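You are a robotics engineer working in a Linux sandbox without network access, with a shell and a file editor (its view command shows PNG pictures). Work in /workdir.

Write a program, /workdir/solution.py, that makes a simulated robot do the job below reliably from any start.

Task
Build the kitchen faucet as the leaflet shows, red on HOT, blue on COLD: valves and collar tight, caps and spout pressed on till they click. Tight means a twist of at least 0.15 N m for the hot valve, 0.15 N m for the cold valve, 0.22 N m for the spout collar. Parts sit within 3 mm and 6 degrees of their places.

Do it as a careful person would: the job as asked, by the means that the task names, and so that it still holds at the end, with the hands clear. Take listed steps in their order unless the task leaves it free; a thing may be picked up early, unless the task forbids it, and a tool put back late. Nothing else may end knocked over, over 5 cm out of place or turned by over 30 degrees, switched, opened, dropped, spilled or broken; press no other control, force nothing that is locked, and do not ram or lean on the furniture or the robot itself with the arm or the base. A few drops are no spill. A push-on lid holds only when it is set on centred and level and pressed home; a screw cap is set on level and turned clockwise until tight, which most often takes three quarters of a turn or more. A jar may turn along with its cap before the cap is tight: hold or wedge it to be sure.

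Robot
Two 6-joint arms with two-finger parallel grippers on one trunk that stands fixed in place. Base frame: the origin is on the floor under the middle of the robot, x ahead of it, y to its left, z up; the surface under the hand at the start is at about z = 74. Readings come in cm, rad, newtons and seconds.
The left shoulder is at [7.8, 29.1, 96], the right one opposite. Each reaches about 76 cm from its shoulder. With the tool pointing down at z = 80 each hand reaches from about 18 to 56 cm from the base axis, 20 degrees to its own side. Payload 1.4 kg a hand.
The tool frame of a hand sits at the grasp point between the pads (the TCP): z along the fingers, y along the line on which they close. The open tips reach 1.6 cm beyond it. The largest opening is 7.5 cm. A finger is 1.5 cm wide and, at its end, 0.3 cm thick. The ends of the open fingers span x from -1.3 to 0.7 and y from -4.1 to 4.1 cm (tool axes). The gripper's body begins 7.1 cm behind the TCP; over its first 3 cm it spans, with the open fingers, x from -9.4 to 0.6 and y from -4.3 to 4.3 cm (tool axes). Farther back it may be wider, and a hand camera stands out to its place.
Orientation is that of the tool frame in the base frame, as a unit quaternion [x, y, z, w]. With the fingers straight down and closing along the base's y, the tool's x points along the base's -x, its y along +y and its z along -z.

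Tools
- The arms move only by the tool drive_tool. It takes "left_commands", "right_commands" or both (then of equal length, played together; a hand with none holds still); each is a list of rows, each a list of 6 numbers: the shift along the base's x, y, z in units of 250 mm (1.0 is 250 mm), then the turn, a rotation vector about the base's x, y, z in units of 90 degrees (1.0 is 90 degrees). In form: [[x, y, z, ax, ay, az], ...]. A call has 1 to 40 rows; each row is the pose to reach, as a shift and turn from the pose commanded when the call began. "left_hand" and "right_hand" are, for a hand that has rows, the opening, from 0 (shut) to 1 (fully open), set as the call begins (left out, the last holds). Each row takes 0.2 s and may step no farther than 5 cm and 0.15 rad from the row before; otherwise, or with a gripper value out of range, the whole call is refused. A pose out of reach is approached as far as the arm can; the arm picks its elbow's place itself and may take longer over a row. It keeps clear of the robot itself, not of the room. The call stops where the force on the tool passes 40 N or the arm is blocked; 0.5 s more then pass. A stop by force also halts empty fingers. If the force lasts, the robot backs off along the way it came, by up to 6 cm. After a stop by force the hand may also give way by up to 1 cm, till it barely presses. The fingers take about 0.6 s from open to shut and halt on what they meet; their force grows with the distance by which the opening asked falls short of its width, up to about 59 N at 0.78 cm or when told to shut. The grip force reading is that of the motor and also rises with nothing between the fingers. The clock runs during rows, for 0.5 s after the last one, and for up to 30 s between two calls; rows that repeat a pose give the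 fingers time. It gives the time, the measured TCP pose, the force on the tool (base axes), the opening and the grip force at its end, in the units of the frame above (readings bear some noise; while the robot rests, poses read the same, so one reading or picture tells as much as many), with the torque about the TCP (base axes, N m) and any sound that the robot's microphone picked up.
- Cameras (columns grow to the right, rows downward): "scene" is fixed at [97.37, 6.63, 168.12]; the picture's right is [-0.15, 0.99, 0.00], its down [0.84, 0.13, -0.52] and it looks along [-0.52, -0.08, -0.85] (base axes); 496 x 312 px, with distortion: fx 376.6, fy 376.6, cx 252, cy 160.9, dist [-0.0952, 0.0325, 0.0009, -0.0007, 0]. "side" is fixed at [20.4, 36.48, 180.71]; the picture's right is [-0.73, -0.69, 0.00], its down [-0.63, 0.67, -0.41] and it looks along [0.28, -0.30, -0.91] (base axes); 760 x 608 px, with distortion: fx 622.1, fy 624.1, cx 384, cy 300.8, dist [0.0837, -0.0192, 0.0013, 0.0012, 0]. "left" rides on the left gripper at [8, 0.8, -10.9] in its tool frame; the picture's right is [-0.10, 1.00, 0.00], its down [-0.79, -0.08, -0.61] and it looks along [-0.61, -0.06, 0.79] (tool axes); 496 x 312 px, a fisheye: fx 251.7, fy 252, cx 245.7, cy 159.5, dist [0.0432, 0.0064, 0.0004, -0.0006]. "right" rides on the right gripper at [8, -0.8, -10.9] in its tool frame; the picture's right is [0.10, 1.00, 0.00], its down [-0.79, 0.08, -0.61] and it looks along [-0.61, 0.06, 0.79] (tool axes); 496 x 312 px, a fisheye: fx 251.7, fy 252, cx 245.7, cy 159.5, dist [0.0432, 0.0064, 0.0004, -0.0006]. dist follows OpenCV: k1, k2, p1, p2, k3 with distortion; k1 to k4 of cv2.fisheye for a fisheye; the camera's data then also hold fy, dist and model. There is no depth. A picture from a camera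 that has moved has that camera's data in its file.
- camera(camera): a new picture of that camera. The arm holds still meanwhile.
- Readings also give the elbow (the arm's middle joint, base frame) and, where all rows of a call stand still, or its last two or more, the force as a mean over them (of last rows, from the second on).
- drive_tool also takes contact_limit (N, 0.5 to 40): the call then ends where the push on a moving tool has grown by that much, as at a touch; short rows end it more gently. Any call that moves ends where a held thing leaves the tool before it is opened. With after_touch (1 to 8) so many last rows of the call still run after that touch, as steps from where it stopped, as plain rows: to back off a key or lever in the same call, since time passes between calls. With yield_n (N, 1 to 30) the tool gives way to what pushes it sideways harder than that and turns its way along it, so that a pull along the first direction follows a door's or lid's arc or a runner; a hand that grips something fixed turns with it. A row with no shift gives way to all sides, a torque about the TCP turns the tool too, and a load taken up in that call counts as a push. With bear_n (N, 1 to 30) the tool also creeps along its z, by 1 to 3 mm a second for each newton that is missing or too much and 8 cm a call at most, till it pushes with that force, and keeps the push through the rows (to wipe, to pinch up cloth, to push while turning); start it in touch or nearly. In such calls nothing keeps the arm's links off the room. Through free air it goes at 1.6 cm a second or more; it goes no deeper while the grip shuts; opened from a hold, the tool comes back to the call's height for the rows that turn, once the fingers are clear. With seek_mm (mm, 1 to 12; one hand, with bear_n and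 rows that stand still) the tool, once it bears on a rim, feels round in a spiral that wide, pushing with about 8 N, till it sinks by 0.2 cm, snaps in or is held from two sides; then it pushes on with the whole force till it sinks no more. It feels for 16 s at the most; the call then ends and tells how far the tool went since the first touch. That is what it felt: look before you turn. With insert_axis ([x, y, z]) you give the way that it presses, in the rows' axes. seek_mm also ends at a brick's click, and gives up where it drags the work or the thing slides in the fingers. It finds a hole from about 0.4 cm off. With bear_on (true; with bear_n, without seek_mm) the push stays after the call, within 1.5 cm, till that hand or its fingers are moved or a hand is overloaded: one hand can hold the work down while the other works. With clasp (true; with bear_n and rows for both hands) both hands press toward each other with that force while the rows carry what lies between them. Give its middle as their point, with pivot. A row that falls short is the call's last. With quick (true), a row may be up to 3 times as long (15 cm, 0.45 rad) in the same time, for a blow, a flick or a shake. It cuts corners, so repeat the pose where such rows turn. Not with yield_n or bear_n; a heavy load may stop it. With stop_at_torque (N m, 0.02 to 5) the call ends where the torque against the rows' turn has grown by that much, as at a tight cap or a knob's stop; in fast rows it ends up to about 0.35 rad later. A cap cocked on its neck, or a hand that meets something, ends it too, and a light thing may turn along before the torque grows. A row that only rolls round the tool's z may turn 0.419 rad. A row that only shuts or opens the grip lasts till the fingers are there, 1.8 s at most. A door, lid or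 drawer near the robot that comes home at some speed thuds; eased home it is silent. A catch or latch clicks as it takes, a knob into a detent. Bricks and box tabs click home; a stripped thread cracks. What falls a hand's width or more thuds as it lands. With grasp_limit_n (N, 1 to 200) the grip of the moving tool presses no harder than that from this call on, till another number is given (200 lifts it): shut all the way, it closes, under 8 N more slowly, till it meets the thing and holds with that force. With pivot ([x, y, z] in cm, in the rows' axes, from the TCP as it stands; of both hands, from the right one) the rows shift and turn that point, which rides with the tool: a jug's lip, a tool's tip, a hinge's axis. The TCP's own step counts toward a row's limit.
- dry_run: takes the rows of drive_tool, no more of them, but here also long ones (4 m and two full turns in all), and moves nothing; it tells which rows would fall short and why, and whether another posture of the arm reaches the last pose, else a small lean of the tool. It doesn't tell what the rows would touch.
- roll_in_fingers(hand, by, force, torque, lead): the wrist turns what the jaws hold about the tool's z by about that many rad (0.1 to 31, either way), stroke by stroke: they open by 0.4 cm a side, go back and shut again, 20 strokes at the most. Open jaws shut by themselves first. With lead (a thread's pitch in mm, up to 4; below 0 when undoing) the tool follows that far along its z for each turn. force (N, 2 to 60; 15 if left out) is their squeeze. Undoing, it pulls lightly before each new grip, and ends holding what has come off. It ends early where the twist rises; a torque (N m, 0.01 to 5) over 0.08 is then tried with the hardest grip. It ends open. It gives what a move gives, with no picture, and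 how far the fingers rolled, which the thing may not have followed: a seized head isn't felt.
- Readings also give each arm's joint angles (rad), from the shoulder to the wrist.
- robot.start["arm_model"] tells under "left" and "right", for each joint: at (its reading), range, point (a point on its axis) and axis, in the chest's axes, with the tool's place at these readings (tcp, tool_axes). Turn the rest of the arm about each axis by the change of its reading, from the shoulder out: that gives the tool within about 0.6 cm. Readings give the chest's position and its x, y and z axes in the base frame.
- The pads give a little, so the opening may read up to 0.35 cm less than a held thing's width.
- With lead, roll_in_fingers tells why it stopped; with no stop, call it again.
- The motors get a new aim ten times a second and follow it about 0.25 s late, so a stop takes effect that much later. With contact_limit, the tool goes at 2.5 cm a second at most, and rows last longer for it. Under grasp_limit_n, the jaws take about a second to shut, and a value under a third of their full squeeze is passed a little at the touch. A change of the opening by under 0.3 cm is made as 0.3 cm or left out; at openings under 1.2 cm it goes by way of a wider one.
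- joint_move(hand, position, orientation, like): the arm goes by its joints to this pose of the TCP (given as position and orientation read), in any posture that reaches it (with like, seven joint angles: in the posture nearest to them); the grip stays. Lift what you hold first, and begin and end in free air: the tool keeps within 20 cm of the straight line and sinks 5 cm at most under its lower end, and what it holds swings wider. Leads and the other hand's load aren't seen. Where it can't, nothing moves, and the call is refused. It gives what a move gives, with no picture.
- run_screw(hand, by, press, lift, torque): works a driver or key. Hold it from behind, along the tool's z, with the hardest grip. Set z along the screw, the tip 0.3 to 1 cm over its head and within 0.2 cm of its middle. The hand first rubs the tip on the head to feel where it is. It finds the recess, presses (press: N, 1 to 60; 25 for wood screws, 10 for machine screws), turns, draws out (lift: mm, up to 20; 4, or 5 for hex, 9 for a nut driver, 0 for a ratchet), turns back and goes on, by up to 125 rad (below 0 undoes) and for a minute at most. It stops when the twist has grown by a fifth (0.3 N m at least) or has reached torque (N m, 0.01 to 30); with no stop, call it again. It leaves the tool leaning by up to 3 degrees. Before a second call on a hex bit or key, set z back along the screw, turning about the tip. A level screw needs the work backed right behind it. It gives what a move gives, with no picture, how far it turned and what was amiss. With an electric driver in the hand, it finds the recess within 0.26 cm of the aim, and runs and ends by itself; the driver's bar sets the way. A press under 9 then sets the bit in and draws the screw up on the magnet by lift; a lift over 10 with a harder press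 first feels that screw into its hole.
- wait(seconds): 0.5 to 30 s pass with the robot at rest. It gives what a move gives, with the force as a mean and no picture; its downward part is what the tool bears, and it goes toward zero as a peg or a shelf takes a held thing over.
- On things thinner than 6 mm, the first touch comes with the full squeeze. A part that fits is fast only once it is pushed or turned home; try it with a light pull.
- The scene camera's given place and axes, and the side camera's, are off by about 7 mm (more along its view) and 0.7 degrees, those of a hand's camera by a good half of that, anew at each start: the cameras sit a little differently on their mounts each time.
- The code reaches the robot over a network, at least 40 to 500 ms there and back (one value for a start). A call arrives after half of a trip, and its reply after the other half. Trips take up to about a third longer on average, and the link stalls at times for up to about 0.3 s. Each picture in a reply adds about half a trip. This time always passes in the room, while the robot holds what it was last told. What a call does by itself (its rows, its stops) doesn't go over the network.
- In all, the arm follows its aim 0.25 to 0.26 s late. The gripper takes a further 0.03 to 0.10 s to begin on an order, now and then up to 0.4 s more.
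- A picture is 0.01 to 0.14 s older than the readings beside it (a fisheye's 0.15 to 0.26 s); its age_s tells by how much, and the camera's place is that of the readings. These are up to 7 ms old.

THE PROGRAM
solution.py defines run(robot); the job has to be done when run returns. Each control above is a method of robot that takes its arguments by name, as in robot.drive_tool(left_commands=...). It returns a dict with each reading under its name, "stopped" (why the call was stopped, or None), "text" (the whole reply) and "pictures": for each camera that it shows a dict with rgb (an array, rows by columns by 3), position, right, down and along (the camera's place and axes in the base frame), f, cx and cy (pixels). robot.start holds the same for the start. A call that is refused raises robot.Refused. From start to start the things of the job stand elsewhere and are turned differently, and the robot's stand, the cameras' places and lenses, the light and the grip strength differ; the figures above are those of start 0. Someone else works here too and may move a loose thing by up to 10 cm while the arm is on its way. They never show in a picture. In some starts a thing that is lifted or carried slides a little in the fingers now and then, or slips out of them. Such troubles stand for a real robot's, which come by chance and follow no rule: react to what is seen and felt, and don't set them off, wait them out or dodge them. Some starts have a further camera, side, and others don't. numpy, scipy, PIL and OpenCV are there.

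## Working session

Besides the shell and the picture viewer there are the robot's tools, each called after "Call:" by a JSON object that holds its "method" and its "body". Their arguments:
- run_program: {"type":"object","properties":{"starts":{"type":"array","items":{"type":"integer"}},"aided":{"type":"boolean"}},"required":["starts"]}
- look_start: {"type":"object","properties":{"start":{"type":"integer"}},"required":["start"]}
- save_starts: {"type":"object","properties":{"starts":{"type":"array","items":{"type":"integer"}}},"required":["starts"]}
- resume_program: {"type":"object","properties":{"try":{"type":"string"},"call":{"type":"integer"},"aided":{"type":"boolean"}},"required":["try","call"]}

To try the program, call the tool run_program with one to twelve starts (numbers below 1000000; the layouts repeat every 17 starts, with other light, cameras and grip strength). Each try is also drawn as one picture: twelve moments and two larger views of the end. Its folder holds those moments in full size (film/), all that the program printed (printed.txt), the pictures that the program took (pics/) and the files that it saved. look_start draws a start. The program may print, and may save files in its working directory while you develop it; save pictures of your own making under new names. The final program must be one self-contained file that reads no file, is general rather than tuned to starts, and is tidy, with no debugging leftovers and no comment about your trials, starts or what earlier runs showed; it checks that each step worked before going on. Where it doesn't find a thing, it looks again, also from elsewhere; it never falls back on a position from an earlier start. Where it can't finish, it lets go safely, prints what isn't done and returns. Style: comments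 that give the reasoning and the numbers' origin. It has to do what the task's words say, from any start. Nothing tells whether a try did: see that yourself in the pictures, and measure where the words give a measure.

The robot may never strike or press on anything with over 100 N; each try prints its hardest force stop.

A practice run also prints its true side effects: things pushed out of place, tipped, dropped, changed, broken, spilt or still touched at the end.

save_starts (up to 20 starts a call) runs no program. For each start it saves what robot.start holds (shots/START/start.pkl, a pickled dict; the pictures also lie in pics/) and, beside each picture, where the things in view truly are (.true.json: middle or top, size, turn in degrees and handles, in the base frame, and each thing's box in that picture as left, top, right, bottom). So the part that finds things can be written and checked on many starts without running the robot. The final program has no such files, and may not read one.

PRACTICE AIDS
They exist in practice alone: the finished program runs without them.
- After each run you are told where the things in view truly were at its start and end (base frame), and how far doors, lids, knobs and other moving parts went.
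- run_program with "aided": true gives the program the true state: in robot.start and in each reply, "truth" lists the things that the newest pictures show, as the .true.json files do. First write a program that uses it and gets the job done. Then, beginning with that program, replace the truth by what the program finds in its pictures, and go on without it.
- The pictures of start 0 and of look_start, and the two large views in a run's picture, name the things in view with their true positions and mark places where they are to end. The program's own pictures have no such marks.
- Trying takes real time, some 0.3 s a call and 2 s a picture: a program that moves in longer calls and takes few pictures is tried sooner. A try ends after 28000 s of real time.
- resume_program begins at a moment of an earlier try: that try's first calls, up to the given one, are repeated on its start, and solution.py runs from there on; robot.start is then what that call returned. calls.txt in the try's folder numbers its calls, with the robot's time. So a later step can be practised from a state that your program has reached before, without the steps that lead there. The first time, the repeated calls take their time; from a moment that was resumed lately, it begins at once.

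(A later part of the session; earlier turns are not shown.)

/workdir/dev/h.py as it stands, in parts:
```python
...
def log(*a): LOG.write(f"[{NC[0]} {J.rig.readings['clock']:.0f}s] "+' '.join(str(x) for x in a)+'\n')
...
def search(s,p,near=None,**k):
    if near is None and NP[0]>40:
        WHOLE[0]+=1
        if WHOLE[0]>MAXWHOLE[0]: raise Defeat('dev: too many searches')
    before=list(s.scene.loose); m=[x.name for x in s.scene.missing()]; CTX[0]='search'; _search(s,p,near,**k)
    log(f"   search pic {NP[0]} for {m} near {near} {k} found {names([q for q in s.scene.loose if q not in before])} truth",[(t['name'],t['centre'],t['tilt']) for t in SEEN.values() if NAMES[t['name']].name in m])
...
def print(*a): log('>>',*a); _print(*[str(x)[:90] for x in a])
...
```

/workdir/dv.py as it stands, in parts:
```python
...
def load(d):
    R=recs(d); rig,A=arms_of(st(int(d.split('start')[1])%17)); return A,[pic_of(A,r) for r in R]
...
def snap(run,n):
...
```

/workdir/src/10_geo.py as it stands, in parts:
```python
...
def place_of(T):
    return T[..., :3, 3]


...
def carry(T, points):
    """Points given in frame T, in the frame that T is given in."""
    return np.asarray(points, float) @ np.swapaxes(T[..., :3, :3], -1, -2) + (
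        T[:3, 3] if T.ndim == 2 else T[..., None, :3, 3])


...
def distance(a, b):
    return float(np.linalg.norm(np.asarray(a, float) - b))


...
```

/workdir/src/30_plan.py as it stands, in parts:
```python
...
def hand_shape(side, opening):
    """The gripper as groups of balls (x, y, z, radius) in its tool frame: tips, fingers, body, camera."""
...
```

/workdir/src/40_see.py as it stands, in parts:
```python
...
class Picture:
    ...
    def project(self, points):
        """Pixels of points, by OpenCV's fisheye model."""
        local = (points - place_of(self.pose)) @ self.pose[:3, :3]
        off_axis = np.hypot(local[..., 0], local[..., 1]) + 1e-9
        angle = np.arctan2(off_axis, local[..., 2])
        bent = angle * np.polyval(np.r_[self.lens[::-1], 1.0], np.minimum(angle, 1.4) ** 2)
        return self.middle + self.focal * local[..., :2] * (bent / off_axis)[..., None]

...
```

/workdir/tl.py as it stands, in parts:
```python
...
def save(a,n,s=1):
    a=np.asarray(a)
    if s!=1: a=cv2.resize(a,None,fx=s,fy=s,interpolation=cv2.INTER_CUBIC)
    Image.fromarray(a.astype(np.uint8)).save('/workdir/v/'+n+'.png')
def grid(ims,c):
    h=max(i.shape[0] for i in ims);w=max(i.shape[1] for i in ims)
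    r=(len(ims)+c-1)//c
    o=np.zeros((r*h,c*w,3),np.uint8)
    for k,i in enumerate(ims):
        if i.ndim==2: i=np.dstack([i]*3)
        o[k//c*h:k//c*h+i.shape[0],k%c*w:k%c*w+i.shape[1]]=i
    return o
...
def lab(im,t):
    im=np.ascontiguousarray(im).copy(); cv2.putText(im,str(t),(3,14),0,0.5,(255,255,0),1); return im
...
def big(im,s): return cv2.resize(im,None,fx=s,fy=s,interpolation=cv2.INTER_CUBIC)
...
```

View /workdir/v/s.png

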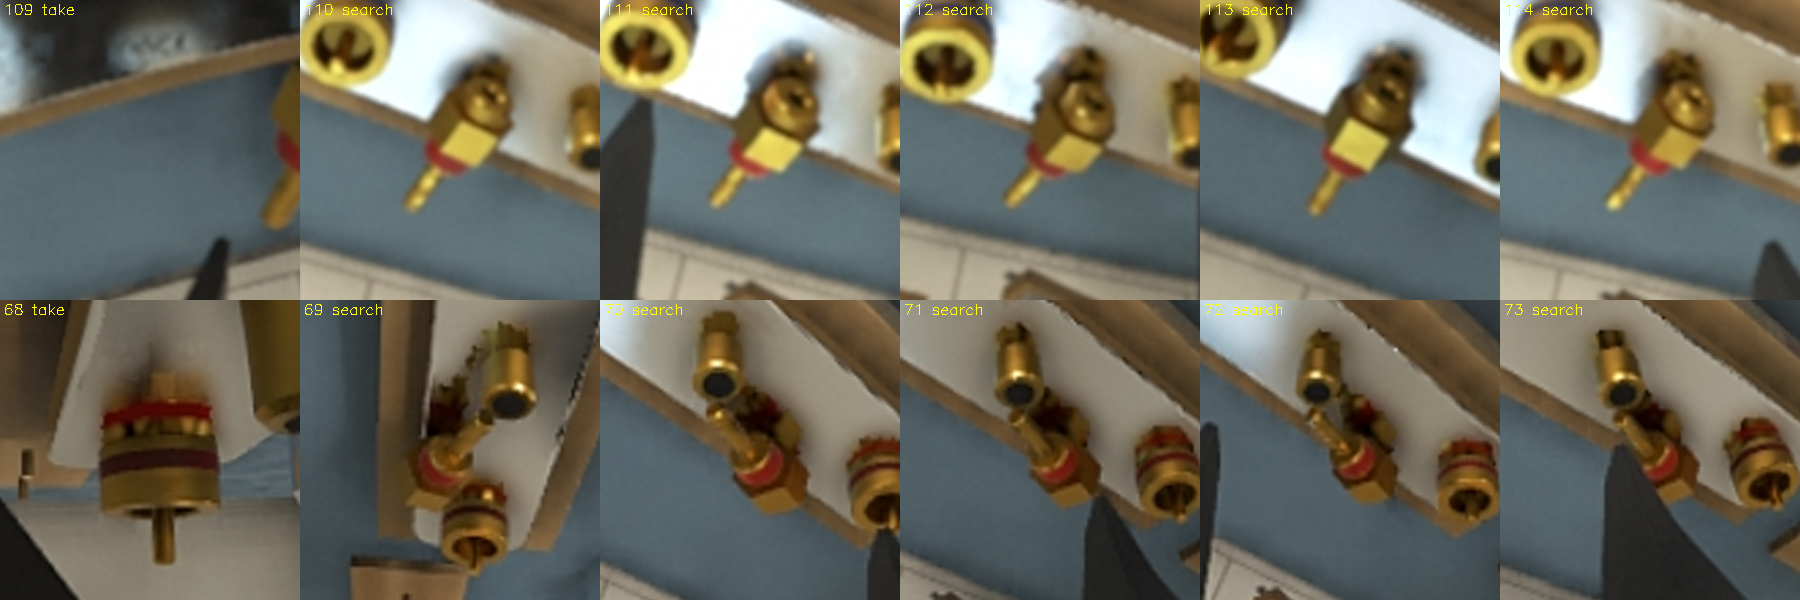

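```bash
cd /workdir; cat src/45_fit.py | sed -n 95,384p
```

```text
        self.normals = unit(np.cross(self.sides, UP))

    def contains(self, points):
        inside = (points @ self.normals.T < (self.corners * self.normals).sum(1) - 0.05).all(-1)
        return inside & (points[..., 2] > self.low + 0.05) & (points[..., 2] < self.high - 0.05)

    def material_at(self, points):
        return np.full(len(points), self.material)

    def edges(self, eye, spacing):
        rows = []
        for k, (corner, side, normal) in enumerate(zip(self.corners, self.sides, self.normals)):
            low, high = corner + self.low * UP, corner + self.high * UP
            for start, way, other in ((low, side, -UP), (high, side, UP), (low, high - low, self.normals[k - 1])):
                facing = int((eye - start) @ normal > 0) + int((eye - start) @ other > 0)
                count = round(np.linalg.norm(way) / spacing / 1.5)
                if facing and count:
                    points = start + (np.arange(count)[:, None] + 0.5) / count * way
                    rows.append(edge_rows(points, way, normal + other, contrast(self.material, TOP) * (facing == 1)))
        return np.concatenate(rows)


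class Bend:
    """A chrome tube bent to half a circle, which stands over its middle in the x-z plane."""

    def __init__(self, middle, radius, thickness):
        self.middle, self.radius, self.thickness = np.array(middle, float), radius, thickness

    def contains(self, points):
        x, y, z = np.moveaxis(points - self.middle, -1, 0)
        return (z > 0) & (np.hypot(np.hypot(x, z) - self.radius, y) < self.thickness - 0.05)

    def material_at(self, points):
        return np.full(len(points), PALE)

    def edges(self, eye, spacing):
        angle = np.linspace(0, math.pi, round(math.pi * self.radius / spacing))
        out = np.c_[np.cos(angle), 0 * angle, np.sin(angle)]
        core, along = self.middle + self.radius * out, np.cross(out, [0, 1, 0])
        aside = unit(np.cross(along, eye - core))
        toward = np.cross(aside, along)
        lean = self.thickness / ((eye - core) * toward).sum(1, keepdims=True)
        sides = [sign * aside * np.sqrt(np.maximum(1 - lean ** 2, 0)) + lean * toward for sign in (-1, 1)]
        return np.concatenate([edge_rows(core + self.thickness * side, along, side, np.zeros(3)) for side in sides])


class Fingers:
    """A hand's two fingers at this opening, with the body behind them."""

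    def __init__(self, opening, pose=np.eye(4)):
        self.opening, self.pose = opening, pose
        z, far, inner, outer = FINGER.T
        outline = np.r_[np.c_[far, inner, z][::-1], np.c_[0 * z + FINGER_NEAR_EDGE, outer, z]]
        self.outlines = [(outline + [0, opening / 2, 0]) * [1, sign, 1] for sign in (1, -1)]

    def contains(self, points):
        x, y, z = np.moveaxis((points - place_of(self.pose)) @ self.pose[:3, :3], -1, 0)
        far, inner, outer = (np.interp(-z, -FINGER[:, 0], column) for column in FINGER.T[1:])
        inner = np.where(z > FINGER[-1, 0], inner + 0.05, -FULL_OPENING)
        return ((z < TIP - 0.05) & (z > -22) & (x > far + 0.05) & (x < FINGER_NEAR_EDGE - 0.05)
                & (np.abs(y) > inner + self.opening / 2) & (np.abs(y) < self.opening / 2 + outer - 0.05))

    def edges(self, eye, spacing):
        """Their outline as the hand's own camera sees it."""
        rows = []
        for sign, outline in zip((1, -1), self.outlines):
            for start, end in zip(outline[3:], outline[4:]):
                count = math.ceil(distance(start, end) / spacing)
                points = start + (np.arange(count)[:, None] + 0.5) / count * (end - start)
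                rows.append(edge_rows(points, end - start, sign * np.cross(eye - start, end - start), contrast(BLACK, TOP)))
        return np.concatenate(rows)


def hidden(eye, points, pieces):
    """Which points have one of the pieces between them and the eye."""
    reach = np.linalg.norm(eye - points, axis=-1)[..., None, None]
    steps = np.minimum(np.geomspace(0.15, 30, 36)[:, None], reach)
    along = points[..., None, :] + steps * unit(eye - points)[..., None, :]
    return np.any([piece.contains(along).any(-1) for piece in pieces], axis=0) & (len(pieces) > 0)


def edges_near(picture, pieces, pose, pivot, width, others):
    """For the shape's visible edges: how far across each the picture's three best edges lie
    (pixels, within width), how clear they are (0 to 1), and how they move with the pivot."""
    eye = place_of(picture.pose)
    local_eye = carry(inverse(pose), eye)
    spacing = 3.0 * distance(eye, place_of(pivot)) / picture.focal[0]
    rows = np.concatenate([piece.edges(local_eye, spacing) for piece in pieces])
    points, cue = carry(pose, rows[:, :3]), rows[:, 9:]
    pixels = picture.project(points)
    seen = sample(picture.plain, pixels) > 0.99
    seen[seen] = ~(hidden(local_eye, rows[seen, :3], pieces) | hidden(eye, points[seen], list(others) + picture.own_hand))
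    if not seen.any():
        return np.zeros((0, 3)), np.zeros((0, 3)), np.zeros((0, 6))
    rows, points, cue, pixels = rows[seen], points[seen], cue[seen], pixels[seen]
    slope = (picture.project(points[:, None] + 0.01 * np.eye(3)) - pixels[:, None]) / 0.01
    along = unit(np.einsum("ni,nij->nj", rows[:, 3:6] @ pose[:3, :3].T, slope))
    across = along[:, ::-1] * [1, -1]
    pull = np.einsum("nij,nj->ni", slope, across)
    side = np.sign((pull * (rows[:, 6:9] @ pose[:3, :3].T)).sum(1))[:, None]
    across, pull = across * side, pull * side

    # Two lines of samples cross each edge: their sum shows steps across it, their difference
    # shows steps along it, which belong to something else.
    offsets = np.arange(-width - 1.5, width + 1.6, 0.5)
    line = pixels[:, None] + offsets[:, None] * across[:, None]
    one, two = sample(picture.smooth, np.array([line - along[:, None], line + along[:, None]]))
    level = (one + two)[:, 2:-2].mean(-1) / 2 + 20
    step, askew = ((one + two)[:, :-4] - (one + two)[:, 4:]) / 2, (one - two)[:, 2:-2]
    by_cue = cue.any(1)[:, None]
    step, askew = (np.where(by_cue, 1.5 * (v * cue[:, None]).sum(-1), np.linalg.norm(v, axis=-1)) for v in (step, askew))
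    clear = np.maximum(step - np.abs(askew), 0) / level * (sample(picture.plain, line[:, 2:-2]) > 0.5)
    before, peak, after = step[:, :-2], step[:, 1:-1], step[:, 2:]
    clear = np.where((peak > before) & (peak >= after), clear[:, 1:-1], 0)
    where = offsets[3:-3] + 0.25 * np.clip((before - after) / np.minimum(before - 2 * peak + after, -1e-6), -1, 1)
    best = np.argsort(-clear / (1 + (offsets[3:-3] / width) ** 2), axis=1)[:, :3]
    where, clear = np.take_along_axis(where, best, 1), np.take_along_axis(clear, best, 1)
    motion = np.c_[pull @ pivot[:3, :3], np.cross(points - place_of(pivot), pull) @ pivot[:3, :3]]
    return where, clear ** 2 / (clear ** 2 + 0.15 ** 2), motion


def offset(A, B):
    """Shift and turn from pose A to pose B, in A's axes."""
    return np.concatenate([place_of(B) - place_of(A), rotvec_between(A, B)], -1) @ np.kron(np.eye(2), A[:3, :3])


class Fit:
    """The pose at which a thing's edges lie best on those in a picture.

    The thing may be off by about spread: three shifts (cm) along and three turns (rad) about the
    axes of pivot. Afterwards, support is the share of its edges that were found, count how many
    were in view, and doubt the covariance of the pivot's pose."""

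    def __init__(self, thing, picture, pivot, spread, others=()):
        self.picture, self.pose, self.pivot, self.support, self.count = picture, thing.pose, pivot, 0.0, 0
        ray = (place_of(pivot) - place_of(picture.pose)) @ pivot[:3, :3]
        pixel = np.linalg.norm(ray) / picture.focal[0]
        wide = np.clip(2.5 * (spread[:3].max() + 2 * spread[3:5].max()) / pixel, 3, 14)
        # The first round starts from many poses, since any edge nearby can trap a single one.
        for width, tries, blurs in ((wide, 60, np.geomspace(wide / 3, 0.8, 7)), (4, 1, (1.5, 1, 0.8, 0.7)),
                                    (2.5, 1, (0.7, 0.6, 0.6))):
            where, clear, motion = edges_near(picture, thing.shape.pieces, self.pose, self.pivot, width, others)
            if len(where) < 8:
                self.support = 0.0
                return
            so_far = offset(pivot, self.pivot)
            moves = np.random.default_rng(0).normal(size=(tries, 6)) * spread * (np.arange(tries) > 0)[:, None]
            for blur in blurs:
                match = clear * np.exp(-0.5 * ((where - (moves @ motion.T)[..., None]) / blur) ** 2)
                aim, weight = where[np.arange(len(where)), match.argmax(-1)], 0.5 * match.max(-1) / blur ** 2
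                sureness = (motion.T * weight[:, None]) @ motion
                pull = (weight * aim) @ motion - so_far / spread ** 2
                moves = np.linalg.solve(sureness + np.diag(spread ** -2), pull[..., None])[..., 0]
            match = (clear * np.exp(-0.5 * ((where - (moves @ motion.T)[..., None]) / 0.8) ** 2)).max(-1)
            best = np.argmax(match.sum(1) - (((moves + so_far) / spread) ** 2).sum(1))
            self.pivot = self.pivot @ frame(moves[best, :3], moves[best, 3:])
            self.pose = self.pivot @ inverse(pivot) @ thing.pose
            self.support, self.count = match[best].mean(), len(where)
        # A third of a pixel of bias in the outline spoils the distance and lean of a small thing.
        bias = pixel / 3 / thing.shape.size
        self.doubt = np.linalg.inv(sureness[best] + 0.1 * np.eye(6)) + np.diag(np.repeat([picture.play, bias + 0.002], 3) ** 2)
        self.doubt[:3, :3] += np.outer(ray, ray) * bias ** 2


class Shape:
    """Pieces that belong together, with the middle and the radius of the whole."""

    def __init__(self, pieces, middle, size):
        self.pieces, self.middle, self.size = pieces, np.array(middle, float), size


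class Thing:
    """A shape at some pose. It can serve as a piece of a larger shape."""

    def __init__(self, shape, pose):
        self.shape, self.pose, self.fits = shape, pose, []
        self.support = self.rating = 0.0

    @property
    def middle(self):
        return carry(self.pose, self.shape.middle)

    def contains(self, points):
        inside = (points - self.middle) ** 2 @ np.ones(3) < (self.shape.size + 0.3) ** 2
        local = carry(inverse(self.pose), points[inside])
        inside[inside] = np.any([piece.contains(local) for piece in self.shape.pieces], axis=0)
        return inside

    def edges(self, eye, spacing):
        eye = carry(inverse(self.pose), eye)
        return carried_edges(self.pose, np.concatenate([piece.edges(eye, spacing) for piece in self.shape.pieces]))

    def flipped(self):
        """The thing turned end over end."""
        return Thing(self.shape, self.pose @ shift(*self.shape.middle) @ spin(X, math.pi) @ shift(*-self.shape.middle))

    def fit(self, picture, shifts, turns, others=()):
        return Fit(self, picture, shift(*self.middle), spread_of(shifts, turns), others)

    def located(self, pictures, spread, others=(), pivot=None):
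        """The thing at the pose that suits all pictures, each counted by what it is sure of."""
        pivot = shift(*self.middle) if pivot is None else pivot
        thing = self
        for leeway in (spread, np.minimum(spread, spread_of(0.15, 0.05))):
            fits = [Fit(thing, picture, thing.pose @ inverse(self.pose) @ pivot, leeway, others) for picture in pictures]
            fits = [fit for fit in fits if fit.support > 0]
            total, pull = np.diag(spread ** -2), np.zeros(6)
            for fit in fits:
                weight = np.linalg.inv(fit.doubt) * (fit.support / max(f.support for f in fits)) ** 4
                total, pull = total + weight, pull + weight @ offset(pivot, fit.pivot)
            move = np.linalg.solve(total, pull)
            thing = Thing(self.shape, pivot @ frame(move[:3], move[3:]) @ inverse(pivot) @ self.pose)
        thing.fits = fits
        thing.support = sum(fit.support * fit.count for fit in fits) / (sum(fit.count for fit in fits) + 5)
        return thing


def spread_of(shifts, turns):
    return np.r_[np.broadcast_to(shifts, 3), np.broadcast_to(turns, 3)]


# ------------------------------------------------------------------ searching the table

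CELL = 0.25


class Overview:
    """What the pictures show together at each place and height over a part of the table."""

    def __init__(self, pictures, low, high, cell=CELL, ground=None, trust=lambda eye, points: 1.0):
        """Heights count from ground(places) if that is given, else from the floor.
        trust(eye, points) tells how much a picture from there says about these points."""
        self.pictures, self.trust, self.cell, self.layers = pictures, trust, cell, {}
        self.grid = np.stack(np.meshgrid(*[np.arange(a, b, cell) for a, b in zip(low, high)], indexing="ij"), -1)
        self.ground = ground(self.grid) if ground else np.zeros(self.grid.shape[:2])

    def layer(self, height):
        """Each material's share at this height, near pictures counting most; 0 where none shows it."""
        if height not in self.layers:
            points = np.dstack([self.grid, self.ground + height])
            total, weights = np.zeros(points.shape[:2] + (PALE + 1,), np.float32), np.full(points.shape[:2], 0.03)
            for picture in self.pictures:
                # Weights change slowly, so every fourth cell will do for them.
                eye, few = place_of(picture.pose), points[2::4, 2::4]
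                coarse = (30 / np.linalg.norm(few - eye, axis=-1)) ** 3 * sample(np.full_like(picture.free, 255), picture.project(few))
                coarse[coarse <= 0.1] = 0
                coarse[coarse > 0.1] *= self.trust(eye, few[coarse > 0.1])
                weight = cv2.resize(coarse, points.shape[1::-1])
                seen = weight > 0.02
                pixels = np.full(points.shape[:2] + (2,), -9.0)
                pixels[seen] = picture.project(points[seen])
                weight = (weight * sample(picture.free, pixels)).astype(np.float32)
                total += sample(picture.materials, pixels) * weight[..., None]
                weights += weight
            self.layers[height] = (total / weights[..., None]).astype(np.float32)
        return self.layers[height]

    def match(self, pattern, yaw):
        """Score of a pattern (rows of x, y, height, material, weight) laid on each place."""
        cells = np.round(pattern[:, :2] @ spin(Z, yaw)[:2, :2].T / self.cell).astype(int)
        reach, score = np.abs(cells).max(), 0
        for height, material in np.unique(pattern[:, 2:4], axis=0):
            mine = (pattern[:, 2] == height) & (pattern[:, 3] == material)
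            kernel = np.zeros((2 * reach + 1,) * 2, np.float32)
            np.add.at(kernel, tuple((cells[mine] + reach).T), pattern[mine, 4])
            layer = np.ascontiguousarray(self.layer(height)[..., int(material)])
            score = score + cv2.filter2D(layer, -1, kernel, borderType=cv2.BORDER_CONSTANT)
        return score

    def best(self, pattern, yaws, allowed, least, otherwise):
        """The pose on the floor of the pattern's best place, if it scores at least that."""
        scores = np.where(allowed, [self.match(pattern, yaw) for yaw in yaws], -np.inf)
        k, i, j = np.unravel_index(scores.argmax(), scores.shape)
        return shift(*self.grid[i, j]) @ spin(Z, yaws[k]) if scores[k, i, j] >= least else otherwise


def patch(half_x, half_y, height, material, weight, at=(0.0, 0.0), hole=(0.0, 0.0)):
    """Pattern rows for a rectangle, or a frame round a hole, whose weights add up to weight."""
    x, y = (v.ravel() for v in np.meshgrid(np.arange(-half_x, half_x + 0.01, CELL), np.arange(-half_y, half_y + 0.01, CELL)))
    kept = (np.abs(x) >= hole[0]) | (np.abs(y) >= hole[1])
    return np.stack(np.broadcast_arrays(x[kept] + at[0], y[kept] + at[1], height, material, weight / kept.sum()), -1)


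def ring(inner, outer, height, material, weight):
    """Pattern rows for a ring, whose weights add up to weight."""
    rows = patch(outer, outer, height, material, 1.0)
    radii = np.hypot(rows[:, 0], rows[:, 1])
    rows = rows[(inner <= radii) & (radii < outer)]
    rows[:, 4] = weight / len(rows)
    return rows
```

```bash
cd /workdir; cat > dev/drops2.py <<'E'
import glob,re,sys,pickle
import numpy as np
FAU=[(53.5,0),(48.5,0),(38.5,-5),(43.5,-5),(43.5,5),(53.5,-5),(53.5,5),(43.5,-5),(38.5,5),(53.5,5),(48.5,5),(53.5,0),(53.5,5),(53.5,-5),(43.5,0),(43.5,0),(53.5,5)]
for f in sorted(sum([glob.glob(f'/workdir/runs/{r}_*/log.txt') for r in sys.argv[1:]],[])):
    L=open(f).read().split('\n'); i=int(f.split('start')[1].split('/')[0]); F=np.array(FAU[i%17]+(74,))
    for k,l in enumerate(L):
        if '>> Setback' in l and ('left the tool' in l or 'dev drop' in l):
            for m in L[k+1:k+6]:
                g=re.search(r"search pic (\d+) for (\[.*?\]) near \[(.*?)\].*found (.*) truth (\[.*)",m)
                if g:
                    near=np.array(g[3].split(),float); T=eval(g[5]); found=eval(g[4])
                    T=[t for t in T if not(abs(t[1][0]-F[0])<.3 and t[2]==0 and min(abs(abs(t[1][1]-F[1])-10.15),abs(t[1][1]-F[1]))<.3)] or T
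                    t=min(T,key=lambda t:np.hypot(*(np.array(t[1][:2])-near[:2]))) if T else None
                    print(f.split('/')[-2][:3],i,'p'+g[1],'dev' if 'dev' in l else 'NAT',t and t[0].split()[-1],'from',np.round(near-F).astype(int),'to',t and np.round(t[1]-F,1),t and t[2],'ON' if t and abs(t[1][0]-F[0])<6.5 and abs(t[1][1]-F[1])<16.5 and t[1][2]>77 else '','found' if t and any(np.linalg.norm(np.array(q[2])-t[1])<2 for q in found) else 'MISSED'); break
E
python3 dev/drops2.py 032 | cut -c1-150; python3 dev/drops2.py 028 029 031 | grep "ON\|MISSED"
```

```text
032 75 p37 dev washer from [-6 27  6] to [-10.5  26.6   0.6] 106  found
032 75 p64 dev washer from [ -1 -10  10] to [-0.9 -9.3  7.6] 0 ON MISSED
032 75 p219 dev cap from [ 0 -8 15] to [-1.7 -6.7  5.2] 180 ON found
032 75 p241 dev seal from [-8 -5 10] to [-8.2 -4.8  0.2] 0  found
032 76 p79 dev shroud from [-3 37  8] to [-13.2  44.5   2.1] 90  found
032 76 p100 dev shroud from [-8  6 10] to [-11.3   5.3   2.1] 90  found
032 77 p36 NAT washer from [-15  38   7] to [-15.4  38.9   1.4] 0  found
032 77 p44 NAT washer from [-3 24 10] to [-2.7 25.   1.4] 0  found
032 77 p69 dev valve from [-10  37   5] to [-9.1 34.2  1.3] 90  found
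032 77 p86 dev valve from [-16  17  16] to [-13.6   9.    1.3] 90  found
032 77 p108 dev shroud from [ 1 14 17] to [11.  20.3  2.1] 90  found
032 77 p130 dev shroud from [-7 -6 17] to [-27.8 -13.1 -71.9] 90  MISSED
032 78 p49 dev washer from [ 0 19  9] to [-2.8 17.8  0.6] 106  found
032 78 p55 NAT washer from [-17  36   4] to [-19.   34.6   0.6] 106  found
032 78 p89 dev valve from [-9 33  6] to [-7.2 32.9  3.3] 0  found
032 78 p118 dev shroud from [-9 23  8] to [-10.   18.3   2.1] 90  found
032 78 p128 NAT shroud from [-8 16  9] to [-8.2 18.1  2.1] 90  found
032 78 p160 dev handle from [-5 10 14] to [-12.6   9.2   0.8] 0  found
032 78 p175 dev handle from [-13 -24   6] to [-13.1 -24.7   0.8] 0  found
032 78 p232 dev collar from [-11   6   5] to [-11.5   4.5   1.7] 90  found
032 79 p44 dev washer from [-10  22   7] to [-9.2 19.9  1.4] 0  found
032 79 p73 dev valve from [-17  15   8] to [-7.6 16.3  1.3] 90  found
032 79 p89 dev shroud from [-17  28   6] to [-19.2  28.    2.1] 90  found
032 79 p115 dev shroud from [-6 -6 17] to [-17.9 -12.2   2.1] 90  found
032 79 p137 dev handle from [-6  6 15] to [-24.3   3.2   0.8] 0  MISSED
032 79 p184 dev handle from [-11   2   6] to [-10.1  -3.1   0.8] 0  found
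032 79 p203 dev cap from [ 0 13 14] to [ 2.  28.8  0.8] 0  MISSED
032 79 p253 dev seal from [ -9 -26   3] to [ -9.2 -27.3   0.2] 0  found
032 80 p55 dev washer from [ 3 17 10] to [ 3.6 20.3  0.6] 106  found
032 80 p79 dev valve from [-2 18  8] to [ 0.2 18.5  1.3] 90  found
032 80 p132 dev shroud from [-7 -4 10] to [-8.  -5.   2.1] 90  found
032 80 p178 dev cap from [ 5  3 12] to [9.7 2.8 0.8] 180  found
032 80 p230 dev collar from [-10 -19   7] to [ -8.9 -18.8   1.7] 90  found
032 81 p47 dev washer from [-4 23  8] to [-2.5 24.6  0.6] 106  found
032 81 p66 dev washer from [-14   6   6] to [-14.4   3.7   0.6] 106  MISSED
032 81 p118 NAT valve from [-1 -6 10] to [ 3.  -4.8  5.7] 90 ON MISSED
032 82 p65 dev valve from [ 8 15 10] to [8.9 9.4 1.3] 90  MISSED
032 82 p76 NAT valve from [ 1  4 11] to [1.9 3.5 6.1] 79 ON MISSED
032 83 p35 dev washer from [ 9 23  8] to [ 9.4 22.7  1.4] 0  found
032 83 p54 dev washer from [8 6 7] to [6.1 8.7 0.6] 106  found
032 83 p94 dev valve from [-6 14 11] to [-7.4 12.4  3.3] 0  MISSED
032 83 p140 dev shroud from [ 3 21 10] to [ 5.8 19.6  2.1] 90  found
032 83 p161 dev shroud from [-10  10  14] to [ 32.2  -3.8 -71.9] 90  MISSED
032 84 p74 dev shroud from [-4 28  8] to [-7.7 29.1  2.6] 0  found
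032 84 p111 dev handle from [ -6 -24   6] to [ -6.3 -23.6   1.2] 16  found
032 84 p129 dev cap from [ 8 -1 15] to [ 7.9 -0.5  0.8] 0  found
032 84 p157 dev seal from [-12  -7   5] to [-11.9  -7.1   0.2] 0  found
032 84 p188 dev collar from [-9  0  6] to [-35.9  -8.7 -67.7] 90  MISSED
032 85 p37 dev washer from [ 0 13  9] to [ 0.3 12.8  5.8] 0 ON found
032 85 p63 dev washer from [-22   6   9] to [-18.7   3.9   0.6] 106  found
032 85 p84 dev valve from [ 3 17  7] to [-4.2 20.3  1.3] 90  found
032 85 p102 dev valve from [-20   8   7] to [-16.9  10.    1.3] 90  found
032 85 p110 NAT valve from [-17  10   9] to [-14.1  13.1   1.3] 90  found
032 85 p119 NAT valve from [-13  15  12] to [-9.5 20.   1.3] 90  MISSED
032 85 p188 dev handle from [10  5  7] to [8.3 5.8 0.8] 180  found
032 86 p47 dev washer from [-14   5   7] to [-16.1  -2.    0.6] 106  MISSED
032 86 p84 dev valve from [-3 -1 15] to [-14.1   0.3   1.3] 90  found
032 86 p105 dev shroud from [ 2 23  9] to [ 0.4 19.1  2. ] 90  MISSED
032 86 p180 dev handle from [ -1 -12  15] to [ -2.9 -19.3   0.8] 0  MISSED
032 86 p200 dev cap from [-6  7 13] to [-6.3  5.1  0.8] 0  MISSED
032 86 p218 dev cap from [-8 12  6] to [-8.5  9.7  0.8] 0  MISSED
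032 86 p238 dev seal from [-11  -6   9] to [-11.6  -8.7   0.2] 0  MISSED
032 86 p280 dev collar from [-9 -2  6] to [-13.7 -10.8   1.7] 90  MISSED
028 18 p192 NAT cap from [-7 20  4] to [-6.6 18.4  0.8] 0  MISSED
028 21 p123 NAT cap from [ 1 10 17] to [ 3.5 18.9  1. ] 87  MISSED
028 21 p203 NAT collar from [11 17  5] to [14.6 16.7  1.7] 90  MISSED
028 29 p81 NAT shroud from [-7  9 18] to [-9.1 -2.1  2.6] 0  MISSED
028 30 p36 NAT washer from [-1 16 12] to [ 5.5 18.8  1.4] 0  MISSED
029 35 p167 NAT collar from [-10   0  14] to [-14.1   7.5   1.7] 90  MISSED
029 35 p174 NAT collar from [-22  12  14] to [-31.8  35.9 -72.3] 90  MISSED
029 38 p94 NAT shroud from [-10  -4  17] to [-25.1  -4.6   2.1] 89  MISSED
029 39 p88 NAT valve from [-17   6  13] to [-18.8   7.5   3.3] 0  MISSED
029 39 p126 NAT valve from [-19   7  12] to [-18.9   7.4   3.3] 0  MISSED
```

```bash
cd /workdir; for d in runs/02[89]_start25 runs/029_start42 runs/030_start59 runs/032_start76; do echo $d; grep "next_move handle\|FAILED" $d/log.txt | cut -c1-170 | head -8; done 2>/dev/null; cat dev/p5.py | head -50; cat dev/par.sh
```

```text
runs/028_start25
[360 742s]    approach FAILED [-0.   -0.54  0.68]
[595 1178s]    next_move handle left grip 0 cost 3.5 tilt 23>23 from [20.99 -9.79 74.95] rest None
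[602 1198s]    next_move handle left grip 0 cost 2.9 tilt 22>23 from [ 21.06 -10.02  74.96] rest None
[677 1309s]    next_move handle right grip 0 cost 0.7 tilt 0>0 from [ 25.21 -31.    74.82] rest None
[684 1328s]    next_move handle right grip 0 cost 0.7 tilt 0>0 from [ 25.44 -30.92  74.9 ] rest None
runs/029_start42
[382 623s]    approach FAILED [-0.17 -0.47  0.93]
[395 650s]    approach FAILED [ 0.27 -0.75  0.71]
[654 1055s]    next_move handle left grip 0 cost 3.3 tilt 23>23 from [20.96 -9.85 74.93] rest None
[661 1072s]    next_move handle left grip 0 cost 2.9 tilt 22>23 from [ 20.98 -10.04  75.08] rest None
[668 1082s]    approach FAILED [ 0.58 -0.06  0.52]
[669 1084s]    next_move handle left grip 0 cost 5.9 tilt 22>23 from [ 20.98 -10.04  75.08] rest None
[676 1100s]    next_move handle left grip 0 cost 5.7 tilt 22>23 from [ 20.99 -10.06  75.18] rest None
[686 1114s]    approach FAILED [ 0.24 -0.13  0.51]
runs/030_start59
[215 348s]    approach FAILED [0.55 0.05 0.08]
runs/032_start76
[318 611s]    approach FAILED [ 0.27 -0.56  0.48]
[707 1313s]    next_move handle left grip 0 cost 5.5 tilt 30>30 from [20.94 -9.97 74.96] rest (array([27.88, 35.15, 74.  ]), np.True_)
[715 1335s]    next_move handle left grip 0 cost 5.3 tilt 30>30 from [ 20.87 -10.01  75.05] rest (array([27.88, 35.15, 74.  ]), np.True_)
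[721 1347s]    approach FAILED [0.61 0.17 0.93]
[722 1348s]    next_move handle left grip 0 cost 8.3 tilt 30>30 from [ 20.87 -10.01  75.05] rest (array([27.88, 35.15, 74.  ]), np.True_)
[730 1368s]    next_move handle left grip 0 cost 8.6 tilt 30>30 from [20.94 -9.98 75.14] rest (array([27.88, 35.15, 74.  ]), np.True_)
[736 1379s]    approach FAILED [0.65 0.18 0.96]
[737 1381s]    next_move handle left grip 0 cost 11.6 tilt 30>30 from [20.94 -9.98 75.14] rest (array([27.88, 35.15, 74.  ]), np.True_)
from dv import *
# laden routes for every layout with true places
for i in eval(sys.argv[1]):
    S,A=true_scene(i); j=Job.__new__(Job); j.arms=list(A.values()); j.rig=j.arms[0].rig; j.scene=S; j.unseen=[]; j.shunned=[]; R=[]; bad=''
    def carryit(m,part,step):
        global bad
        arm=m.arm; held=inverse(m.pick)@part.pose; pts=carry(held,HANDLING[part.shape].points[::3]); load=np.c_[pts,np.full(len(pts),.3)]
        goal=raised(m.put,3.4 if m.rest is not None else j.approach_height(step)-step.release); arm.opening=0
        S.loose.remove(part); sol=j.solids(arm,True); S.loose.append(part); out=[]
        for hz in (lambda p:0,S.hazard):
            t=time.process_time(); poses,lack=route(arm,raised(m.pick,3+(part.shape is SPOUT)),goal,sol,load,hz); t=time.process_time()-t
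            P=carry(poses,[pts.mean(0)])[:,0]; out+=[np.mean(np.exp(-S.to_edge(P)/(2+.45*(P[:,2]-74)))),P[:,2].mean()-74,len(P),lack,t]
        R.append(out)
        if out[8]>1: bad+=f' {step.name} lack {out[8]:.1f}'
    class Stop(Exception): pass
    def fetch(step,for_later=False):
        part=j.candidates(step)[0]; m=j.next_move(part,step,for_later); carryit(m,part,step); part.pose=m.rest; raise Stop
    j.fetch=fetch
    for step in STEPS:
        try: j.bring_forward(step)
        except Stop: pass
    for step in STEPS:
        part=j.candidates(step)[0]; cs=[]
        for k in range(4):
            m=j.next_move(part,step); cs.append(round(float(m.cost),1)); carryit(m,part,step)
            if m.rest is None: break
            part.pose=m.rest
        S.loose.remove(part); S.built.append(Thing(step.kind,j.goal(step,step.seated)))
        if max(cs)>5 or len(cs)>2: bad+=f' {step.name} {cs}'
    print(i,FAU[i],len(R),np.mean(R,0),bad,flush=True)
(OMP_NUM_THREADS=1 python3 - "range(0,${2:-12},2)" < dev/$1.py > /tmp/a.txt 2>&1 &  OMP_NUM_THREADS=1 python3 - "range(1,${2:-12},2)" < dev/$1.py > /tmp/b.txt 2>&1; wait); cat /tmp/a.txt /tmp/b.txt
```

```bash
cd /workdir; sed -n 136,146p runs/032_start79/log.txt | cut -c1-260; echo; sed -n 190,228p runs/032_start80/log.txt | cut -c1-260
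```

```text
[847 1251s]    sink 3.94 4.0 86.84/-1 86.71/0 86.56/0 .. 84.89/-0 84.70/-0 84.55/0 84.33/0 84.13/-0 83.90/-1 83.64/-1 83.43/0 83.37/3 83.29/6 foot [ 0.06 10.25]
[854 1256s]    check pic 151 True rating 0.95 0.35/190 0.39/137 off [ 0.02  0.02 -0.05] err [ 0.03  0.05 -0.05] tilt 1/0 true [53.5, 10.1, 84.4] yaw 93.0
[854 1256s] STEP cold handle
[925 1367s]    search pic 174 for ['handle'] near None {'away': 30.0} found [('handle', 1.0, [28.7, 3.6, 74.8])] truth [('cross handle', [29.2, 3.2, 74.8], 0), ('cross handle', [53.5, 10.1, 84.4], 0)]
[925 1367s]    next_move handle right grip 0 cost 1.1 tilt 22>23 from [28.69  3.57 74.79] rest None
[931 1381s]    inspect pic 176 1.28 0.48/245 0.51/246 moved [0.09 0.51 0.23] err [0.12 0.2  0.21] tilt 0/0 true [29.2, 3.2, 74.8] yaw 105.0
[931 1381s]    next_move handle right grip 0 cost 0.7 tilt 23>23 from [28.78  4.08 75.01] rest None
[940 1394s]    ! stopped in row 1 (right hand): the force on the tool passed its limit at 40 N (the readings are from after the stop); the commanded pose is now the measured one
[941 1395s]    take pic 177 0.48/245 0.50/241 0.47/258 width 5.92 force 51.8 hold [ 0.35 -0.    1.73]
[943 1399s] dev drop at [42.04  1.62 79.91]
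[943 1399s]    insert SETBACK dev drop cold handle

[1072 1723s]    inspect pic 183 0.90 0.37/52 0.58/67 moved [-0.27 -0.62 -0.04] err [-0.12  0.1  -0.07] tilt 90/87 true [40.4, 30.2, 75.0] yaw 171.0
[1072 1723s]    next_move cold cap left grip 0 cost 2.2 tilt 30>60 from [40.13 29.41 74.93] rest None
[1081 1736s]    take pic 184 0.36/51 0.56/67 0.40/54 width 1.8 force 50.8 hold [ 0.93 -0.    1.51]
[1088 1753s]    measure pic 186 d 0.78 off [-0.22  0.08] z 88.42 hold [ 1.59 -0.03  1.32] ['0.27/44 0.05/20', '0.48/51 0.57/25'] err [-0.23  0.15  0.22] tilt 3/5 true [53.5, -5.2, 88.9] yaw -1.0
[1093 1758s]    measure pic 188 d 0.04 off [-0.1  0.1] z 86.74 hold [ 1.62 -0.04  1.3 ] ['0.44/49 0.52/24'] err [-0.2   0.15  0.24] tilt 0/3 true [53.6, -5.2, 87.2] yaw -2.0
[1107 1772s]    sink 2.32 4.0 86.87/0 86.68/0 86.41/2 .. 86.35/2 86.36/2 86.38/3 86.36/3 86.36/3 86.34/3 86.32/5 86.29/5 86.32/4 86.23/6 foot [  0.19 -10.23]
[1116 1781s]    sink 2.32 4.0 86.87/-2 86.84/1 86.64/1 86.36/0 86.28/2 86.22/6 foot [ -0.06 -10.1 ]
[1133 1798s]    sink 2.30 4.0 86.85/-1 86.78/0 86.67/0 86.38/1 86.37/2 86.37/2 86.37/2 86.35/3 86.35/4 86.36/4 86.35/5 foot [  0.33 -10.28]
[1142 1805s]    measure pic 191 d 0.18 off [ 0.47 -0.16] z 86.53 hold [ 1.64 -0.07  1.46] ['0.29/43 0.51/26 0.54/27', '0.35/51 0.52/27 0.54/27'] err [0.03 0.14 0.13] tilt 5/7 true [53.9, -5.4, 87.1] yaw -3.0
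[1150 1816s]    measure pic 194 d 0.31 off [ 0.22 -0.11] z 86.47 hold [ 1.7  -0.12  1.73] ['0.38/50 0.52/28 0.44/26'] err [ 0.11 -0.05 -0.03] tilt 1/2 true [53.6, -5.2, 87.2] yaw -4.0
[1158 1826s]    measure pic 197 d 0.15 off [-0.01  0.  ] z 86.60 hold [ 1.79 -0.23  1.72] ['0.37/51 0.43/28 0.50/32'] err [-0.02 -0.04 -0.1 ] tilt 1/2 true [53.5, -5.1, 87.4] yaw -4.0
[1167 1836s]    sink 2.27 4.0 86.82/0 86.66/-0 86.56/-0 86.33/0 86.21/0 86.01/0 85.88/3 85.83/5 foot [  0.13 -10.25]
[1191 1861s]    press 16 click 0 85.83/5 85.79/8 85.76/9 85.72/10 .. 85.69/6 85.56/6 85.14/2 85.05/4 84.97/6 84.93/8 84.89/9 84.84/13 84.79/14 84.76/15 84.70/18 foot [  0.07 -10.23]
[1198 1867s]    check pic 199 True rating 0.95 0.43/54 0.66/36 off [-0.01 -0.01  0.06] err [-0.01  0.04 -0.09] tilt 0/0 true [53.5, -5.2, 86.1] yaw -3.0
[1198 1867s] >> Setback: the cold cap doesn't sit well
[1198 1867s] STEP cold cap
[1198 1867s]    next_move cold cap right grip 0 cost 0.1 tilt 23>23 from [52.57 -6.33 86.01] rest None
[1205 1880s]    inspect pic 201 0.90 0.58/51 0.40/51 moved [0.14 0.23 0.07] err [ 0.13  0.28 -0.02] tilt 0/0 true [53.5, -5.2, 86.1] yaw -3.0
[1205 1880s]    next_move cold cap right grip 0 cost 0.1 tilt 22>23 from [52.71 -6.1  86.08] rest None
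[1213 1891s]    take pic 202 0.58/51 0.40/51 0.52/55 width 1.82 force 52.0 hold [0.44 0.   1.76]
[1220 1900s]    measure pic 204 d 0.31 off [-0.37  0.02] z 88.16 hold [0.68 0.12 1.84] ['0.67/41 0.43/24', '0.67/42 0.42/24'] err [-0.06  0.07 -0.04] tilt 1/1 true [53.2, -5.2, 88.9] yaw -1.0
[1225 1904s]    measure pic 206 d 0.12 off [-0.26 -0.02] z 86.75 hold [0.62 0.15 1.75] ['0.63/41 0.39/22'] err [-0.05  0.03 -0.05] tilt 1/0 true [53.3, -5.2, 87.5] yaw -1.0
[1236 1916s]    sink 2.25 4.0 86.80/-1 86.58/-0 86.25/0 86.17/0 86.10/0 85.89/-1 85.71/1 85.33/4 85.28/6 85.26/8 foot [  0.01 -10.14]
[1240 1920s]    ! None heard: snap
[1240 1920s]    press 16 click 1 85.26/8 85.18/10 85.17/6 85.13/10 85.02/13 foot [ -0.06 -10.17]
[1247 1926s]    check pic 208 True rating 0.95 0.50/55 0.55/38 off [-0.06 -0.02  0.02] err [-0.06  0.03 -0.03] tilt 0/0 true [53.5, -5.2, 86.0] yaw 0.0
[1247 1926s] STEP seal
[1247 1926s]    next_move seal right grip 1 cost 1.0 tilt 30>32 from [ 46.83 -25.53  75.17] rest None
[1255 1941s]    inspect pic 210 1.25 0.83/113 0.70/113 moved [-0.04 -0.04 -0.  ] err [ 0.03 -0.12 -0.03] tilt 0/0 true [48.1, -24.4, 75.2] yaw 166.0
[1255 1941s]    next_move seal right grip 1 cost 1.0 tilt 30>32 from [ 46.79 -25.58  75.17] rest None
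[1265 1954s]    sink 1.20 2.5 75.86/-1 75.67/1 75.48/2 75.44/8 75.40/10 
[1267 1956s]    ! stopped in row 2 (right hand): the force on the tool passed its limit at 40 N (the readings are from after the stop); the commanded pose is now the measured one
[1268 1958s]    take pic 211 0.83/113 0.70/113 0.72/120 width 0.44 force 50.2 hold [ 1.64 -1.38  1.6 ]
[1274 1970s]    measure pic 213 d 0.97 off [-0.51 -0.02] z 82.29 hold [ 0.91 -1.48  2.03] ['0.54/127 0.35/78', '0.64/128 0.47/77'] err [-0.05  0.04 -0.11] tilt 9/8 true [53.2, 4.7, 82.6] yaw -164.0
[1279 1975s]    measure pic 215 d 0.14 off [-0.67 -0.07] z 80.91 hold [ 0.86 -1.4   2.05] ['0.61/132 0.39/78'] err [ 0.09 -0.02  0.01] tilt 11/10 true [52.9, 4.7, 81.1] yaw -164.0
[1289 1985s]    sink 1.11 4.0 81.21/-0 81.37/0 81.25/0 81.05/1 80.84/1 80.60/-1 80.47/0 80.19/0 80.13/1 foot [ 0.06 -0.24]
[1309 2009s]    check pic 219 False rating 0.98 0.60/111 0.61/112 off [0.08 0.1  1.42] err [0.08 0.14 0.01] tilt 18/19 true [53.5, 4.9, 80.0] yaw -164.0
[1330 2041s]    sink 1.93 8.0 81.15/0 81.10/0 80.93/1 80.62/-0 80.47/-0 80.33/0 80.19/0 79.94/0 79.77/0 79.51/0 79.39/2 79.32/7 79.29/10 
[1332 2044s]    ease_down left high [-0.04  1.   -0.  ] tool y [ 0.04  1.   -0.  ] tilt 23
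```

```bash
cd /workdir; python3 - <<'E'
from dv import *
import pickle
ims=[]; cands=[]
for run in ('032_start80','032_start76'):
  for f in sorted(glob.glob(f'runs/{run}/snap*.pkl'))[::1]:
    r=pickle.load(open(f,'rb')); o='left' if r['cam']=='right' else 'right'
    P=np.array(r['r'][o+'_position']); c=r['pic']; v=P+np.array([0,0,8])-np.array(c['position']); d=np.linalg.norm(v)
    if d<40 and v@np.array(c['along'])/d>0.85: cands.append((run,r['n'],round(d),round(v@np.array(c['along'])/d,2),r['tag'],r['r'][o+'_gripper_width']))
print(cands)
for run,n,*_ in cands[::max(1,len(cands)//6)][:6]:
    p=snap(run,n); o=[a for a in p.A.values() if a is not p.arm][0]; im=big(p.rgb,2)
    for b,col in zip(hand_shape(o.side,o.width),[(255,0,255)]*4+[(0,255,0),(0,255,255)]):
        Q=carry(o.pose,b[:,:3]); uv=p.project(Q)
        for u,q,rad in zip(uv,Q,b[:,3]): cv2.circle(im,tuple(np.round(u*2).astype(int).tolist()),max(2,int(2*252*rad/distance(q,place_of(p.pose)))),col,1,cv2.LINE_AA)
    ims.append(lab(im,f'{run} {n}'))
save(grid(ims,2),'s')
E
```

```text
[('032_start80', 37, 25, np.float64(1.0), 'measure', 0.44), ('032_start80', 39, 25, np.float64(1.0), 'measure', 0.44), ('032_start80', 41, 25, np.float64(1.0), 'check', 2.56), ('032_start80', 66, 25, np.float64(0.99), 'measure', 0.48), ('032_start80', 68, 24, np.float64(0.99), 'measure', 0.48), ('032_start80', 70, 25, np.float64(0.99), 'check', 2.58), ('032_start80', 89, 24, np.float64(0.86), 'measure', 7.46), ('032_start80', 90, 26, np.float64(0.96), 'measure', 0.72), ('032_start80', 91, 24, np.float64(0.85), 'measure', 7.46), ('032_start80', 92, 25, np.float64(0.97), 'measure', 0.72), ('032_start80', 93, 26, np.float64(0.9), 'check', 7.46), ('032_start80', 94, 26, np.float64(0.97), 'check', 2.72), ('032_start80', 104, 26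, np.float64(0.96), 'measure', 0.72), ('032_start80', 106, 25, np.float64(0.98), 'measure', 0.72), ('032_start80', 108, 26, np.float64(0.97), 'check', 2.72), ('032_start80', 113, 26, np.float64(0.98), 'measure', 4.12), ('032_start80', 115, 25, np.float64(1.0), 'measure', 4.12), ('032_start80', 117, 25, np.float64(1.0), 'check', 6.22), ('032_start80', 137, 26, np.float64(0.95), 'measure', 4.02), ('032_start80', 139, 25, np.float64(1.0), 'measure', 4.02), ('032_start80', 141, 25, np.float64(0.99), 'check', 6.22), ('032_start80', 146, 30, np.float64(0.99), 'measure', 5.92), ('032_start80', 148, 30, np.float64(0.98), 'measure', 5.92), ('032_start80', 150, 29, np.float64(0.99), 'check', 7.5), ('032_start80', 155, 29, np.float64(0.99), 'measure', 5.9), ('032_start80', 157, 29, np.float64(0.99), 'measure', 5.9), ('032_start80', 159, 28, np.float64(1.0), 'check', 7.5), ('032_start80', 164, 25, np.float64(1.0), 'measure', 1.88), ('032_start80', 166, 25, np.float64(0.99), 'measure', 1.88), ('032_start80', 168, 25, np.float64(1.0), 'check', 3.98), ('032_start80', 186, 26, np.float64(1.0), 'measure', 1.8), ('032_start80', 188, 26, np.float64(1.0), 'measure', 1.8), ('032_start80', 190, 26, np.float64(0.99), 'measure', 1.8), ('032_start80', 191, 25, np.float64(1.0), 'measure', 1.8), ('032_start80', 193, 25, np.float64(1.0), 'measure', 1.8), ('032_start80', 194, 32, np.float64(0.99), 'measure', 1.8), ('032_start80', 196, 32, np.float64(0.99), 'measure', 1.8), ('032_start80', 197, 24, np.float64(1.0), 'measure', 1.8), ('032_start80', 199, 26, np.float64(1.0), 'check', 3.88), ('032_start80', 204, 26, np.float64(0.99), 'measure', 1.82), ('032_start80', 206, 26, np.float64(1.0), 'measure', 1.82), ('032_start80', 208, 26, np.float64(0.99), 'check', 3.92), ('032_start80', 213, 24, np.float64(0.99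), 'measure', 0.44), ('032_start80', 215, 24, np.float64(1.0), 'measure', 0.44), ('032_start80', 217, 25, np.float64(0.99), 'check', 2.04), ('032_start80', 238, 25, np.float64(1.0), 'measure', 3.3), ('032_start80', 240, 25, np.float64(1.0), 'measure', 3.3), ('032_start80', 242, 26, np.float64(0.99), 'check', 5.28), ('032_start80', 248, 35, np.float64(0.91), 'measure', 1.76), ('032_start80', 250, 34, np.float64(0.94), 'measure', 1.76), ('032_start80', 251, 29, np.float64(0.87), 'measure', 1.76), ('032_start80', 252, 23, np.float64(0.88), 'check', 7.5), ('032_start76', 37, 26, np.float64(0.99), 'measure', 0.47), ('032_start76', 39, 26, np.float64(0.99), 'measure', 0.47), ('032_start76', 41, 26, np.float64(0.98), 'check', 2.57), ('032_start76', 55, 25, np.float64(0.97), 'measure', 0.71), ('032_start76', 57, 25, np.float64(0.99), 'measure', 0.71), ('032_start76', 59, 26, np.float64(0.99), 'check', 2.7), ('032_start76', 67, 26, np.float64(0.98), 'measure', 0.71), ('032_start76', 69, 25, np.float64(0.99), 'measure', 0.71), ('032_start76', 71, 26, np.float64(0.98), 'check', 2.7), ('032_start76', 84, 26, np.float64(0.95), 'measure', 4.09), ('032_start76', 86, 25, np.float64(0.99), 'measure', 4.09), ('032_start76', 88, 25, np.float64(1.0), 'check', 6.23), ('032_start76', 120, 28, np.float64(0.99), 'measure', 4.06), ('032_start76', 122, 28, np.float64(1.0), 'measure', 4.06), ('032_start76', 124, 28, np.float64(1.0), 'check', 6.17)]
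```

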